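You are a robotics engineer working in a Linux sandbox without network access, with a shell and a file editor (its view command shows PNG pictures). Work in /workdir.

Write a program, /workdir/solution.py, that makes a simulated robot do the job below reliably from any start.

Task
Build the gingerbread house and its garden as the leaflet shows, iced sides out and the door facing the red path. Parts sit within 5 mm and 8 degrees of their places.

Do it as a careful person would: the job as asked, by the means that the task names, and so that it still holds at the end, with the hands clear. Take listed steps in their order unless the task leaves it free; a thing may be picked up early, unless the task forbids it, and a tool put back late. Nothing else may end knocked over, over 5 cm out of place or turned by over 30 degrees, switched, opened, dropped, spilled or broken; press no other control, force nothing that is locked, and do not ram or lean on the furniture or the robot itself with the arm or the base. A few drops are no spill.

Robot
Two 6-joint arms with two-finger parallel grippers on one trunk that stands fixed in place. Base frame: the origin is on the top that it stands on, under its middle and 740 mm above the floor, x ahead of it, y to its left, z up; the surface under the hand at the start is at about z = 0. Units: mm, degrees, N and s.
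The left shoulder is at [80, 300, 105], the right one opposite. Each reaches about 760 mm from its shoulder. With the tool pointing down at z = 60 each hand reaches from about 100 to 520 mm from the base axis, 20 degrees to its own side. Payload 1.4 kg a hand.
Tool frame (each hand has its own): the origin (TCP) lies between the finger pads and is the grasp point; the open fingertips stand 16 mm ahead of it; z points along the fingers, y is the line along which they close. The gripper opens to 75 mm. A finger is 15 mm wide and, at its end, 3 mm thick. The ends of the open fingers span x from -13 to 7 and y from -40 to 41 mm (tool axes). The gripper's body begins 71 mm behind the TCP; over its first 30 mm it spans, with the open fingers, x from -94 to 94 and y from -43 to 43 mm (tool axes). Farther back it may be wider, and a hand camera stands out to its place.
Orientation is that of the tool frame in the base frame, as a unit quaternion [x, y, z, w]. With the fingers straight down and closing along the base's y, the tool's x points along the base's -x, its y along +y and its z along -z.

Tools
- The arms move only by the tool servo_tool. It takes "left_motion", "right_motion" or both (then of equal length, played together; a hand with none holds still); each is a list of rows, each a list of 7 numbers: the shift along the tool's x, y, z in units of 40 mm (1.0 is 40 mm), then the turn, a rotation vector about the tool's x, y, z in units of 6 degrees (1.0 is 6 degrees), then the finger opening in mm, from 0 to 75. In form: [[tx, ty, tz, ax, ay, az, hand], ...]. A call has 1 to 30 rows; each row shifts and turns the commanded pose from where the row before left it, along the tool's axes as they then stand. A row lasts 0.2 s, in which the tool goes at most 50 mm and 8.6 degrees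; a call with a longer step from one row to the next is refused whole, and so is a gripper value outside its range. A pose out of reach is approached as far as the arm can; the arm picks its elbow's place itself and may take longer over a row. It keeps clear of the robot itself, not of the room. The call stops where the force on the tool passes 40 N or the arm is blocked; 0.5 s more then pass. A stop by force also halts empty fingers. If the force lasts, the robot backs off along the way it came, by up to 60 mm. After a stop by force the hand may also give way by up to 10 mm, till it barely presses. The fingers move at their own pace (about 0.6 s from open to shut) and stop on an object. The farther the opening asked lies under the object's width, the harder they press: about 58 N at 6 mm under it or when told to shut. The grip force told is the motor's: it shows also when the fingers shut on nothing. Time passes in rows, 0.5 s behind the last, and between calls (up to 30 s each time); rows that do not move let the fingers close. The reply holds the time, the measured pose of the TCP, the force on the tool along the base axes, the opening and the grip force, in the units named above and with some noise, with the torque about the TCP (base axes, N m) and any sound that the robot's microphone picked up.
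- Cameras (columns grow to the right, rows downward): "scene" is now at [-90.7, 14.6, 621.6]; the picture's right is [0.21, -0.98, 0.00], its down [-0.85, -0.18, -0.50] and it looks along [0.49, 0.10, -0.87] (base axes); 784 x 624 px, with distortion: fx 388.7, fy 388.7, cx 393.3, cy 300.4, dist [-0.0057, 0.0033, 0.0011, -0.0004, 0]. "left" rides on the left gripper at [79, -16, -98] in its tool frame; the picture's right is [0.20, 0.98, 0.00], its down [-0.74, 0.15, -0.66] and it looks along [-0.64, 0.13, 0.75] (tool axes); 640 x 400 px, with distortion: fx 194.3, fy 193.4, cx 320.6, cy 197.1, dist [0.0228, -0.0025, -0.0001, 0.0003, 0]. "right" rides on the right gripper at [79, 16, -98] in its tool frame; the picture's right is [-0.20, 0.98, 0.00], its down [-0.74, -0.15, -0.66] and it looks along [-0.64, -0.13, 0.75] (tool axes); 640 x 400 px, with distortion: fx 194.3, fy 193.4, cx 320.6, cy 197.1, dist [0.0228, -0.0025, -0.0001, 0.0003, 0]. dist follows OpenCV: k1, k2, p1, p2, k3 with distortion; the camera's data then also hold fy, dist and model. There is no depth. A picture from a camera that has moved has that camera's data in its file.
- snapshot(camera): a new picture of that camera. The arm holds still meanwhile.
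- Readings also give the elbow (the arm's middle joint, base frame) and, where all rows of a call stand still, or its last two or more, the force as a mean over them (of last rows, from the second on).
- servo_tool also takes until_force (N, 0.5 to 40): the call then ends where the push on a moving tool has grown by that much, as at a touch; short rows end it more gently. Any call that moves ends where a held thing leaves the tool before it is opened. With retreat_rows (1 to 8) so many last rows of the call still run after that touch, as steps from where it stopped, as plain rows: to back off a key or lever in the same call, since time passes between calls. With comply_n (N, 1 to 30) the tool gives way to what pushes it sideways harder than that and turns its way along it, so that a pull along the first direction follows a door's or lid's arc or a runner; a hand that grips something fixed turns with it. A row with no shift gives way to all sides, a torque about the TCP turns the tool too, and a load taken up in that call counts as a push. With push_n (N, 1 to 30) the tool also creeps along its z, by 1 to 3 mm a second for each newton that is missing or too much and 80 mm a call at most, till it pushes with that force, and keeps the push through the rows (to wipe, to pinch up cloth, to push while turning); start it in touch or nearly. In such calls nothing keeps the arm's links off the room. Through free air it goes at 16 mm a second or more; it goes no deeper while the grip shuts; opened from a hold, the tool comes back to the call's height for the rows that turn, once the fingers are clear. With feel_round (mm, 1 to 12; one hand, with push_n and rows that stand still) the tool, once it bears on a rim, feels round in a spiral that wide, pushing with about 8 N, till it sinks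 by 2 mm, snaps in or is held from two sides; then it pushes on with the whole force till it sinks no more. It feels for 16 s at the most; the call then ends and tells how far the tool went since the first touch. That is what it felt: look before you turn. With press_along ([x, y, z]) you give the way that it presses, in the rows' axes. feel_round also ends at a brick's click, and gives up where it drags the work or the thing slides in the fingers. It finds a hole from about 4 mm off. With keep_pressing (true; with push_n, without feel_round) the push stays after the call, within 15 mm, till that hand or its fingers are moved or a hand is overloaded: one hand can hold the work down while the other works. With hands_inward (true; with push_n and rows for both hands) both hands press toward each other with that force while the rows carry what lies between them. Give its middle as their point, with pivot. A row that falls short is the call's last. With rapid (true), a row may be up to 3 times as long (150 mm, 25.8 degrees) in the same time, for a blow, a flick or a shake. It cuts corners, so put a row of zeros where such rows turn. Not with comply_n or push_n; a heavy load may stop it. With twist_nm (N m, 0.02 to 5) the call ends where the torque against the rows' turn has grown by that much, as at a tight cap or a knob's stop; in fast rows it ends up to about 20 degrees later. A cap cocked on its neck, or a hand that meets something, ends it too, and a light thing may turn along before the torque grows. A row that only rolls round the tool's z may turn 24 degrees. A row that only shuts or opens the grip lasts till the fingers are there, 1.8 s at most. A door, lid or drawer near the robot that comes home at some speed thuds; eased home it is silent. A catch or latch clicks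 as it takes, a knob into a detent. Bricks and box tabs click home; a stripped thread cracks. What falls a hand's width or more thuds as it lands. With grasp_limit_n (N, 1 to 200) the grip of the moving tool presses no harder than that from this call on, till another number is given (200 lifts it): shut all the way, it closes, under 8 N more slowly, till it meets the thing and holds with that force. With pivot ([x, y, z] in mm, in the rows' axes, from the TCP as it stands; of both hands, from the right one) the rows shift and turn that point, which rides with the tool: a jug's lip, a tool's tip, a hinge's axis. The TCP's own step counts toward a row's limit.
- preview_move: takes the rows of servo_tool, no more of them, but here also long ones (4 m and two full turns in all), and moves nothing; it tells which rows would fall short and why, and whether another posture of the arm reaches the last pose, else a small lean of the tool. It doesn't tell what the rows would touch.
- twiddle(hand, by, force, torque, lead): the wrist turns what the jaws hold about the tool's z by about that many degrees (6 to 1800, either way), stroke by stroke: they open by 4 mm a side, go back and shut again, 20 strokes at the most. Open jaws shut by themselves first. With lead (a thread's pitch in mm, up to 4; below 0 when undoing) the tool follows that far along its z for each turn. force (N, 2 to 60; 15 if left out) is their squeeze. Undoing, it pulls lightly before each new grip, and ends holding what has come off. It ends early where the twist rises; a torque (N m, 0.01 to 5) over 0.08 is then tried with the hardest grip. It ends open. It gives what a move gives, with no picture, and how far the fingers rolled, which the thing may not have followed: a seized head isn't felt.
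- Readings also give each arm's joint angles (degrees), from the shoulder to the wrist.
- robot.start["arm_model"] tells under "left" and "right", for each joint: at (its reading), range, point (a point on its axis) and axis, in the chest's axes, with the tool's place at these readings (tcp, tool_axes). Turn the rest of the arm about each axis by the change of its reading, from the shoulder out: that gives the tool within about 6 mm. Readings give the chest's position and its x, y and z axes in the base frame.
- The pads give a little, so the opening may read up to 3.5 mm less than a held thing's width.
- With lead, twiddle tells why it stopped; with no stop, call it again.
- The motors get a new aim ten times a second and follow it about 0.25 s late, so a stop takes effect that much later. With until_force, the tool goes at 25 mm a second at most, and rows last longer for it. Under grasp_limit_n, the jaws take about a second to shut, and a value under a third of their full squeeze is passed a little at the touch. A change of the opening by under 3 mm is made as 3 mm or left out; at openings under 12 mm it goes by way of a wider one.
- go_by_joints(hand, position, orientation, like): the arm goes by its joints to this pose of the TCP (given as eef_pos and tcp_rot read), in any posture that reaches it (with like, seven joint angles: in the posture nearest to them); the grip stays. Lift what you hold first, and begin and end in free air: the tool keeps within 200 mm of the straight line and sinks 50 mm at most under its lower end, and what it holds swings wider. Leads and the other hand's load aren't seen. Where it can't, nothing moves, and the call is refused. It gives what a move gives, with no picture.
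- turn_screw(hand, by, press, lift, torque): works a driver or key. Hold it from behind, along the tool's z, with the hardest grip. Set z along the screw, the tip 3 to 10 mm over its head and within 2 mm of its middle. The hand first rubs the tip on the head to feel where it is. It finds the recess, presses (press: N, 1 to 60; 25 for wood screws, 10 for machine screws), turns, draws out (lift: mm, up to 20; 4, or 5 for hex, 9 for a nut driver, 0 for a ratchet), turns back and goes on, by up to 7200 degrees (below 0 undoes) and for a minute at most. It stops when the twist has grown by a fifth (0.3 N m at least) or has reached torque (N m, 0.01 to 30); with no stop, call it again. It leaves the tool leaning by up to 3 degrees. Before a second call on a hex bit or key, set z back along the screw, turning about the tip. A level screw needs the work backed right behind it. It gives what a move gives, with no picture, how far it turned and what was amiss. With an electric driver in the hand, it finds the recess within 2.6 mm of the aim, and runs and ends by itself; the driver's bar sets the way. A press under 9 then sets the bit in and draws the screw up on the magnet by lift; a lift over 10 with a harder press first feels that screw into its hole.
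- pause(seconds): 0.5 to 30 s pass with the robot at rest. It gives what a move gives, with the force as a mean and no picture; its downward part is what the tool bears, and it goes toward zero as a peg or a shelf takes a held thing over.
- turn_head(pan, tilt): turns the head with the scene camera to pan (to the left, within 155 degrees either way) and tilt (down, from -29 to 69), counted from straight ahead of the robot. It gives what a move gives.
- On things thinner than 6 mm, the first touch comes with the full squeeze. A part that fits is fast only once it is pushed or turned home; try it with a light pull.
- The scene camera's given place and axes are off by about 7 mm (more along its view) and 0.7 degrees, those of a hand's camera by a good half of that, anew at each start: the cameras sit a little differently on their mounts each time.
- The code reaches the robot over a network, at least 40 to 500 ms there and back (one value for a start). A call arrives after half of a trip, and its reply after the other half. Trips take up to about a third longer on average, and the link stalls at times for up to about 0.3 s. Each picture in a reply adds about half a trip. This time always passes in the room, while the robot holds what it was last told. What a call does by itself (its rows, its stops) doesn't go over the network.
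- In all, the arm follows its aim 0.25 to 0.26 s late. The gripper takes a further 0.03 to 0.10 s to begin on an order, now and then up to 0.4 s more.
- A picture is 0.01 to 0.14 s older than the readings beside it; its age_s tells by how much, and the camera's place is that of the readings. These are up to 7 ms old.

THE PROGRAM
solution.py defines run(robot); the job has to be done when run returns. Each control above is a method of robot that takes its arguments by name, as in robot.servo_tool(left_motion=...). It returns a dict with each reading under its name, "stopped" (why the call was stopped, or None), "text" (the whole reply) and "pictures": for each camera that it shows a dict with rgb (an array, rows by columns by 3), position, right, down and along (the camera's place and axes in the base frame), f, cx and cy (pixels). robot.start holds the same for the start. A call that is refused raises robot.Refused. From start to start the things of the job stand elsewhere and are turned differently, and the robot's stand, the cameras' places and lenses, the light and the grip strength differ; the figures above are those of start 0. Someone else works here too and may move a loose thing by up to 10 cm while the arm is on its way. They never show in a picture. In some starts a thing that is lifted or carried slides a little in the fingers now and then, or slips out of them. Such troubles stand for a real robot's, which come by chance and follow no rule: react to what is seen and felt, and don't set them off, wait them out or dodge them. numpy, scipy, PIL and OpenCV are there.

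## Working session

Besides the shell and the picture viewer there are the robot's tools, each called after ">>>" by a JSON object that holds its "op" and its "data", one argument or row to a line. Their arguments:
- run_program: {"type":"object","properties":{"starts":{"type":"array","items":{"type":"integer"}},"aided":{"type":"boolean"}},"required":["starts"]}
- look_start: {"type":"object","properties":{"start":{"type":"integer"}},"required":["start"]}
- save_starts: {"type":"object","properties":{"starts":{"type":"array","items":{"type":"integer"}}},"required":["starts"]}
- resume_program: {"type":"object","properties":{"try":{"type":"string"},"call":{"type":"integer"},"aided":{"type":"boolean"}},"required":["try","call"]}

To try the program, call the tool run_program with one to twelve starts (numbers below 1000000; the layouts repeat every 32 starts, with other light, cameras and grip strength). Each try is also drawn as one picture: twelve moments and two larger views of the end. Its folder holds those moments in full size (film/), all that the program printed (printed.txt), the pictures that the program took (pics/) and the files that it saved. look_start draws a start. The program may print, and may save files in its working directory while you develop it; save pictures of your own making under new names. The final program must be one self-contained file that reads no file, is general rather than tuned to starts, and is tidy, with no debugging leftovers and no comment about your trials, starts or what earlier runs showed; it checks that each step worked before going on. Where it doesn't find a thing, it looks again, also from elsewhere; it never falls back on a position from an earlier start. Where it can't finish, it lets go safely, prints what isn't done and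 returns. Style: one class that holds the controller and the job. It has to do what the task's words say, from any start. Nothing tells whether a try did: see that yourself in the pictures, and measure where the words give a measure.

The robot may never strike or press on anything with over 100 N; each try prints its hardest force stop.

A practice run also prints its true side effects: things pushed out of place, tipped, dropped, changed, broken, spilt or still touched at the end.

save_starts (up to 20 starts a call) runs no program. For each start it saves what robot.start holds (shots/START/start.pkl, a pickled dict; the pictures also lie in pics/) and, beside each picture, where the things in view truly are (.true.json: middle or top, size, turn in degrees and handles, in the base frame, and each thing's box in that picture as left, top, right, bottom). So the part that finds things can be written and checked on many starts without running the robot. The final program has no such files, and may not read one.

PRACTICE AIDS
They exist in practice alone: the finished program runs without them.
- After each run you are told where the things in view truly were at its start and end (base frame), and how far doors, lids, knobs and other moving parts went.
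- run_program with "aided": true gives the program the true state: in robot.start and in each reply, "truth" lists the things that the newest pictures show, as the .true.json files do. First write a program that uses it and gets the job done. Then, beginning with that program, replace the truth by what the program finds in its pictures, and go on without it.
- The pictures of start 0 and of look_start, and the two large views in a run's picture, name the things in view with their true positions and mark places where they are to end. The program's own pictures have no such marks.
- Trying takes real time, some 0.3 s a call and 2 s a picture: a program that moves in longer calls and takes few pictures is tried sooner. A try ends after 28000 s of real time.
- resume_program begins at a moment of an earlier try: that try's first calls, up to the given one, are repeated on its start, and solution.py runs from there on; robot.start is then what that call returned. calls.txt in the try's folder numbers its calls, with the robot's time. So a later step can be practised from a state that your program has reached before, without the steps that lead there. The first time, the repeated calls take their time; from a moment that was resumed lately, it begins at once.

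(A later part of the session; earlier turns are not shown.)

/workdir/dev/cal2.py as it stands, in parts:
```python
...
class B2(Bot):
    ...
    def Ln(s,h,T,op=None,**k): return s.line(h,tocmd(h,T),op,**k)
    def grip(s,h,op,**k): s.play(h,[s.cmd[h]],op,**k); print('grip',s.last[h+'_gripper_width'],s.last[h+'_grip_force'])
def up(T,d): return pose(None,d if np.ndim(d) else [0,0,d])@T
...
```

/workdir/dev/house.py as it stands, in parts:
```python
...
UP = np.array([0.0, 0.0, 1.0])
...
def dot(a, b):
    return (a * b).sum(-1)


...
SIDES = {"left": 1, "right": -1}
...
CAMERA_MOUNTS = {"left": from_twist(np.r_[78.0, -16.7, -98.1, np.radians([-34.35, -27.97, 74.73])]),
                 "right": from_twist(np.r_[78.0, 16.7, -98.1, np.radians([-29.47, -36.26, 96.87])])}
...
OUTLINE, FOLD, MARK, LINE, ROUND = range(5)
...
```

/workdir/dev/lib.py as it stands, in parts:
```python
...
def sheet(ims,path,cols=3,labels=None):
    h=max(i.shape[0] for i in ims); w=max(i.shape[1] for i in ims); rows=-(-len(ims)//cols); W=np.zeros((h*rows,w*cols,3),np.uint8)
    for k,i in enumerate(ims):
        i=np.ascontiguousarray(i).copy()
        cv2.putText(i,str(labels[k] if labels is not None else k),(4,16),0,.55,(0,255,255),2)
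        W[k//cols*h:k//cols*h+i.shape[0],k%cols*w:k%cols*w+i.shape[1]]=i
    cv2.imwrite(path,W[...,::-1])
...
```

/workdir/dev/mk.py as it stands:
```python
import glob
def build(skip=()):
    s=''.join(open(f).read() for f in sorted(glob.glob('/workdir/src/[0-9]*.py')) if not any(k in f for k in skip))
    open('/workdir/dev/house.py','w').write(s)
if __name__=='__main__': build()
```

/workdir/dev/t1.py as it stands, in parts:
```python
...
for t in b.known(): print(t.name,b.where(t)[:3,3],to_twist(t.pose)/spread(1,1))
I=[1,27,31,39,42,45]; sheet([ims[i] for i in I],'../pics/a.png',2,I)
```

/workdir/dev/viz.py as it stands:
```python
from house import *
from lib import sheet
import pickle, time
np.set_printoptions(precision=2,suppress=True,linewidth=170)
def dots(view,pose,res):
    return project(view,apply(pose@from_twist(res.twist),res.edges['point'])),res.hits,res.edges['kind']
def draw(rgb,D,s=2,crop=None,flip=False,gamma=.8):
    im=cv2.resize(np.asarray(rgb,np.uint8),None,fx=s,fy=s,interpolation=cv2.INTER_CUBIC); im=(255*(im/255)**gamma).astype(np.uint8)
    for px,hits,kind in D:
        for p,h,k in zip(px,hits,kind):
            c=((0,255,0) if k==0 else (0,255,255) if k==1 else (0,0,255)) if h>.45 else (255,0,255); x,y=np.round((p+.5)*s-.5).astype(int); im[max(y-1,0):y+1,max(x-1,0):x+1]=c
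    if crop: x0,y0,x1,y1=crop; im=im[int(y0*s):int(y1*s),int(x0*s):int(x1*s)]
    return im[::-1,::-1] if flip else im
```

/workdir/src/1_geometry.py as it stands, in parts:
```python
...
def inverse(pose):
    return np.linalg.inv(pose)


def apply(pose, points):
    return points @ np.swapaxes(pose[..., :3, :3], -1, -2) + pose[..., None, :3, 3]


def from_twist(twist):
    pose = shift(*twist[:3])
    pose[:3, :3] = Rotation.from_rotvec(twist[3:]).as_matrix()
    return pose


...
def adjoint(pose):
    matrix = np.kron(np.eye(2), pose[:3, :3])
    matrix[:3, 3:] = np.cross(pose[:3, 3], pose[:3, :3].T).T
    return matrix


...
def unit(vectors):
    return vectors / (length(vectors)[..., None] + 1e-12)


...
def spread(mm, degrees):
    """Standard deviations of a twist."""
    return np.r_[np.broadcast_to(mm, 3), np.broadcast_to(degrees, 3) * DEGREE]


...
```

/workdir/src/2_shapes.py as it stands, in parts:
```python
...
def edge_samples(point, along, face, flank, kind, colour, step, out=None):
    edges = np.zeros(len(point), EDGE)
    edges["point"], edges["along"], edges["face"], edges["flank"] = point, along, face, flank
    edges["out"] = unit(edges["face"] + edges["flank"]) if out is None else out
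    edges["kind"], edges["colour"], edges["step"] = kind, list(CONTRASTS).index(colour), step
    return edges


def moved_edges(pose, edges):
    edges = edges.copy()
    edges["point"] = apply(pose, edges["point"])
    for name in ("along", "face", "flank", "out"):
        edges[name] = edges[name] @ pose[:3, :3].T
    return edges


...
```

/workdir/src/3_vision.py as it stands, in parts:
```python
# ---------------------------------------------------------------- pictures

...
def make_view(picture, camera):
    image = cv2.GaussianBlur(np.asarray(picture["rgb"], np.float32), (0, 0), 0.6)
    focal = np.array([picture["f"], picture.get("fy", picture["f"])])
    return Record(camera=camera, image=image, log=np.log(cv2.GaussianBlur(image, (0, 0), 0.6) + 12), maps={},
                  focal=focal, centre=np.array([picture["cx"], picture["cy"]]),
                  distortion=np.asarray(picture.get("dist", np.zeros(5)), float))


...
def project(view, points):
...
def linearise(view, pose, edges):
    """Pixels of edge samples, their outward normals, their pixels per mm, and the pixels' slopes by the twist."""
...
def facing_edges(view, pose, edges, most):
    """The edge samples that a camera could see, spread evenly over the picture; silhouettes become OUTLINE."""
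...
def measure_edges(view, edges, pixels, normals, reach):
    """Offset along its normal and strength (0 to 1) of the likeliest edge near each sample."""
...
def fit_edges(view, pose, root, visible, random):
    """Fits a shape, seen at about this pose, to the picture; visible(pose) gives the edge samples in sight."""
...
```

View /workdir/pics/a.png

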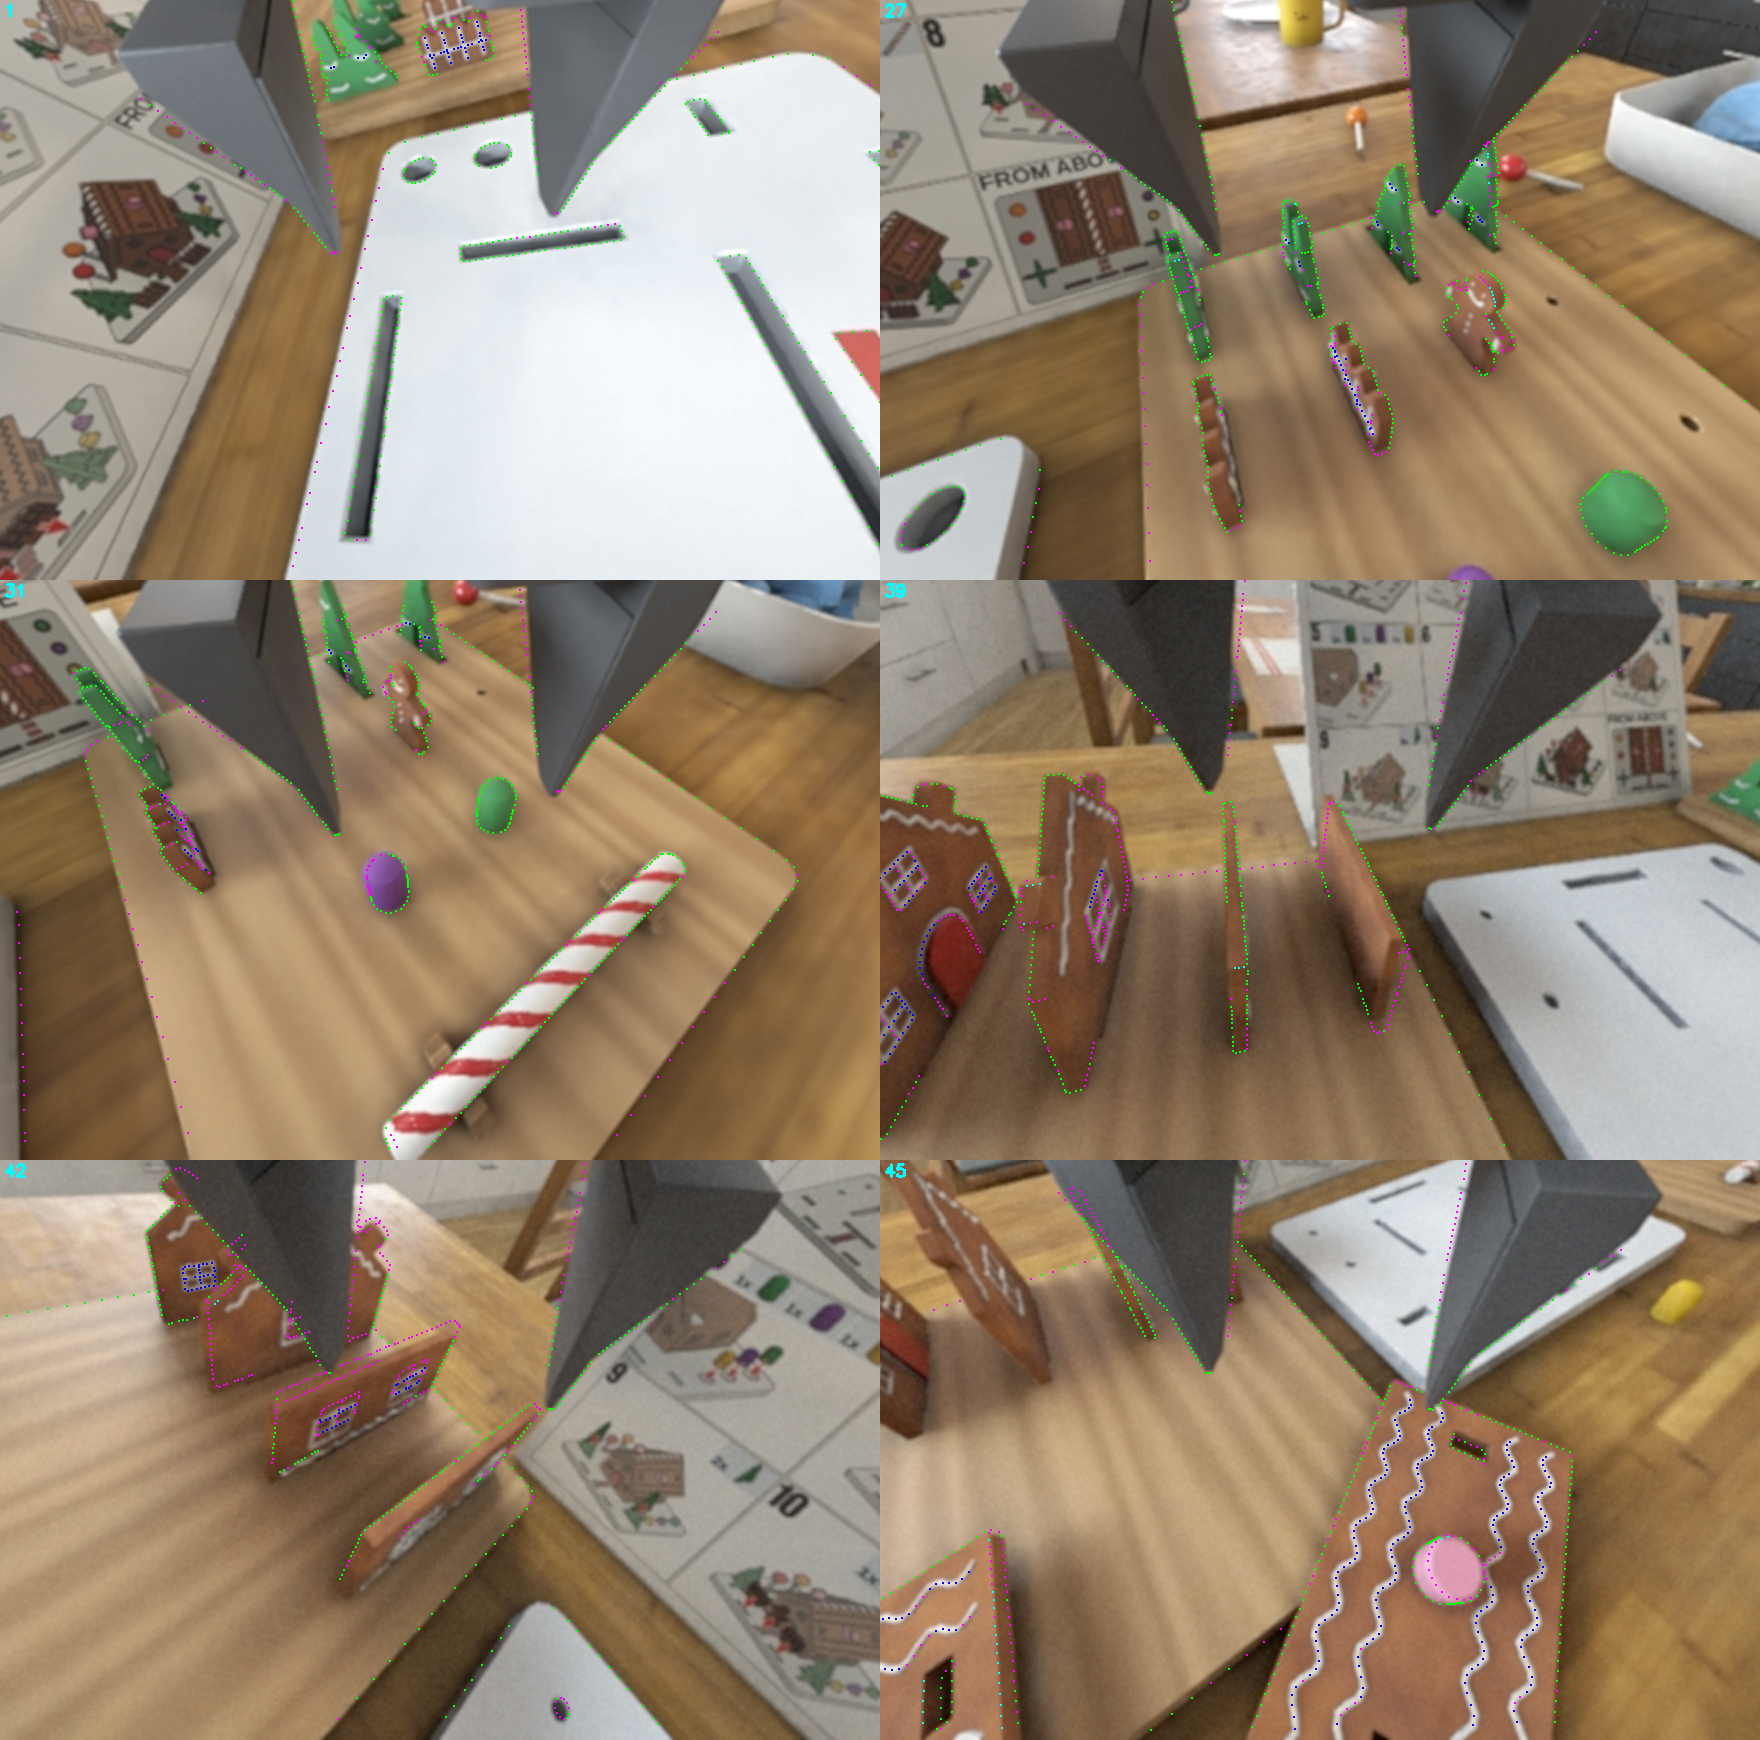

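```bash
cd /workdir/dev; cat > fitjaw.py <<'E'
import mk; mk.build()
from viz import *
from scipy.optimize import least_squares
def jaw(F,opening):
    z,rear,inner,outer,front=F.T
    corners=[np.c_[x,y+opening/2,z] for x,y in ((rear,inner),(front,inner),(front,outer),(rear,outer))]; edges=[]
    for k in range(len(F)-1):
        ring=[c[k:k+2] for c in corners]; normals=[unit(np.cross(b[0]-a[0],a[0]-a[1])) for a,b in zip(ring,ring[1:]+ring[:1])]
        for j in range(3):
            points=np.linspace(*ring[j],12)[1:-1]; edges.append(edge_samples(points,unit(points[1]-points[0]),normals[j-1],normals[j],OUTLINE,'black',3))
    tip=np.linspace(corners[1][0],corners[2][0],5)[1:-1]
    e=np.concatenate(edges+[edge_samples(tip,(0,1,0),UP,(1,0,0),FOLD,'black',3)])
    e=np.concatenate([e,moved_edges(np.diag([1.,-1,1,1]),e)]); e['step']=5+np.arange(len(e))/1000; return e
F0=np.array([[16,-8,0,2.6,7],[4,-17,0,4.6,7],[-12,-33,0,7.2,7],[-30,-54,1.5,15.5,7],[-48,-80,3,24,7.]])
D=[]
for s in range(16):
    st=pickle.load(open(f'../shots/{s}/start.pkl','rb'))
    for k,h in enumerate(SIDES): D.append((2*s+k,h,75,make_view(st['pictures'][h],None)))
for run,idx in (('007',range(6)),('011',[8,13,18,23,28,30,33]),('012',range(30)),('006',[48,50,52,54,56,58])):
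    L=pickle.load(open(f'../runs/{run}_start2/log.pkl','rb'))
    for i in idx:
        if i>=len(L) or L[i]['cam']=='scene' or (isinstance(L[i]['tag'],tuple) and L[i]['tag'][1] in('at','shut','lift','over')) or L[i]['tag']=='near': continue
        h=L[i]['cam']; D.append((4+(h=='right'),h,L[i]['read'][h+'_gripper_width'],make_view(L[i]['pic'],None)))
sg=spread(2.8,.45); U=np.zeros((32,6)); F=F0.copy(); rng=np.random.default_rng(0)
def cam(h,u): return inverse(CAMERA_MOUNTS[h]@from_twist(u*sg))
for g,h,w,v in D[:32]:
    e=jaw(F,w); P=cam(h,U[g]); root=adjoint(CAMERA_MOUNTS[h])@np.diag(sg); r=fit_edges(v,P,root,lambda p:facing_edges(v,p,e,400),rng); U[g]=-r.state
free=np.ones(F.shape,bool); free[0,[0,2,4]]=False; free[1,[0,2]]=False; free[3,0]=free[4,0]=False
for it,reach in enumerate((3,3,2,2,1.5,1.5,1)):
    M=[]
    for g,h,w,v in D:
        P=cam(h,U[g]); e=facing_edges(v,P,jaw(F,w),400); px,n,_,_=linearise(v,P,e); o,s=measure_edges(v,e,px,n,reach); M.append((np.round((e['step']-5)*1000).astype(int),px+o[:,None]*n,n,s))
    def f(x):
        G=F.copy(); G[free]=x[192:]; u=x[:192].reshape(32,6); e=jaw(G,0)['point']; sgn=np.repeat([1,-1],len(e)//2)
        return np.concatenate([dot(project(v,apply(cam(h,u[g]),e[i]+np.outer(sgn[i],[0,w/2,0])))-t,n)*s for (g,h,w,v),(i,t,n,s) in zip(D,M)]+[x[:192]*.5,(x[192:]-F0[free])/10])
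    o=least_squares(f,np.r_[U.ravel(),F[free]],loss='soft_l1',f_scale=.5,max_nfev=4); U=o.x[:192].reshape(32,6); F[free]=o.x[192:]; print(np.median(abs(o.fun)))
print(F); X=U*sg/spread(1,1); print(X[0::2].mean(0),X[1::2].mean(0),X.std(0),X[4:6],sep='\n')
ims=[]
for k in (0,1,7,20,34,35,37,-7):
    g,h,w,v=D[k]; P=cam(h,U[g]); e=facing_edges(v,P,jaw(F,w),400); px,n,_,_=linearise(v,P,e); o,s=measure_edges(v,e,px,n,1); ims.append(draw(v.image,[(px,s*np.exp(-o**2),e['kind'])],2,(150,140,490,300),True))
sheet(ims,'../pics/a.png',2)
E
time python fitjaw.py
```

```text
0.37011476548292016
0.2560137978303008
0.16201424339972853
0.1362988318327391
0.10638969685161961
0.0949982130266683
0.09179579606942861
[[ 16.    -4.6    0.     2.49   7.  ]
 [  4.   -15.9    0.     4.84   6.7 ]
 [-10.54 -29.91   0.99   7.38   6.76]
 [-30.   -47.34   2.27  15.41   6.85]
 [-48.   -80.88   5.57  23.24   6.44]]
[ 0.78 -1.23  0.4   0.07  0.06  0.13]
[ 0.1  -0.93  0.23  0.21  0.25 -0.06]
[2.05 2.56 3.81 0.37 0.28 0.27]
[[-0.03 -4.22  0.04  0.19  0.33  0.38]
 [ 2.59 -1.84 -1.73  0.3  -0.11 -0.28]]
real	0m32.793s
user	0m37.921s
sys	0m1.306s
```

```bash
cd /workdir; ls -la . src dev
```

```text
.:
total 40
drwxr-xr-x  8 agent agent 4096 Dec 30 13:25 .
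drwxr-xr-x 22 root  root  4096 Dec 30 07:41 ..
drwxr-xr-x  3 agent agent 4096 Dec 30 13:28 dev
drwxr-xr-x  2 agent agent 4096 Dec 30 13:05 pics
drwxr-xr-x 13 agent agent 4096 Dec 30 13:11 runs
drwxr-xr-x 18 agent agent 4096 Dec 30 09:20 shots
-rw-r--r--  1 agent agent 2353 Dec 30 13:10 solution.py
drwxr-xr-x  2 agent agent 4096 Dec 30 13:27 src
drwxr-xr-x  3 agent agent 4096 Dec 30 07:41 start0

dev:
total 46684
drwxr-xr-x 3 agent agent     4096 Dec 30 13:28 .
drwxr-xr-x 8 agent agent     4096 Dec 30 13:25 ..
drwxr-xr-x 2 agent agent     4096 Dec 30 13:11 __pycache__
-rw-r--r-- 1 agent agent     2354 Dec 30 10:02 armfit.py
-rw-r--r-- 1 agent agent     5991 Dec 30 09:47 ba_board.py
-rw-r--r-- 1 agent agent 32243638 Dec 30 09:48 board_views.pkl
-rw-r--r-- 1 agent agent     2159 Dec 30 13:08 cal2.py
-rw-r--r-- 1 agent agent     3100 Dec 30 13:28 fitjaw.py
-rw-r--r-- 1 agent agent  9267004 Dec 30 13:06 flat.pkl
-rw-r--r-- 1 agent agent  6178052 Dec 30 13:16 flat2.pkl
-rw-r--r-- 1 agent agent    41703 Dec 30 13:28 house.py
-rw-r--r-- 1 agent agent     5982 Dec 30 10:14 lib.py
-rw-r--r-- 1 agent agent      228 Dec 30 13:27 mk.py
-rw-r--r-- 1 agent agent      651 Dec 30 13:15 o2.py
-rw-r--r-- 1 agent agent     1676 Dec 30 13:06 ortho.py
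-rw-r--r-- 1 agent agent     1298 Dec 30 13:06 scale.py
-rw-r--r-- 1 agent agent     2569 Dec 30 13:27 t1.py
-rw-r--r-- 1 agent agent      798 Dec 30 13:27 viz.py

src:
total 60
drwxr-xr-x 2 agent agent  4096 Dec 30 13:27 .
drwxr-xr-x 8 agent agent  4096 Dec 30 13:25 ..
-rw-r--r-- 1 agent agent  8829 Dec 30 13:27 1_geometry.py
-rw-r--r-- 1 agent agent 13998 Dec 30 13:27 2_shapes.py
-rw-r--r-- 1 agent agent 10138 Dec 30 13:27 3_vision.py
-rw-r--r-- 1 agent agent  8738 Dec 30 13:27 5_filter.py
```

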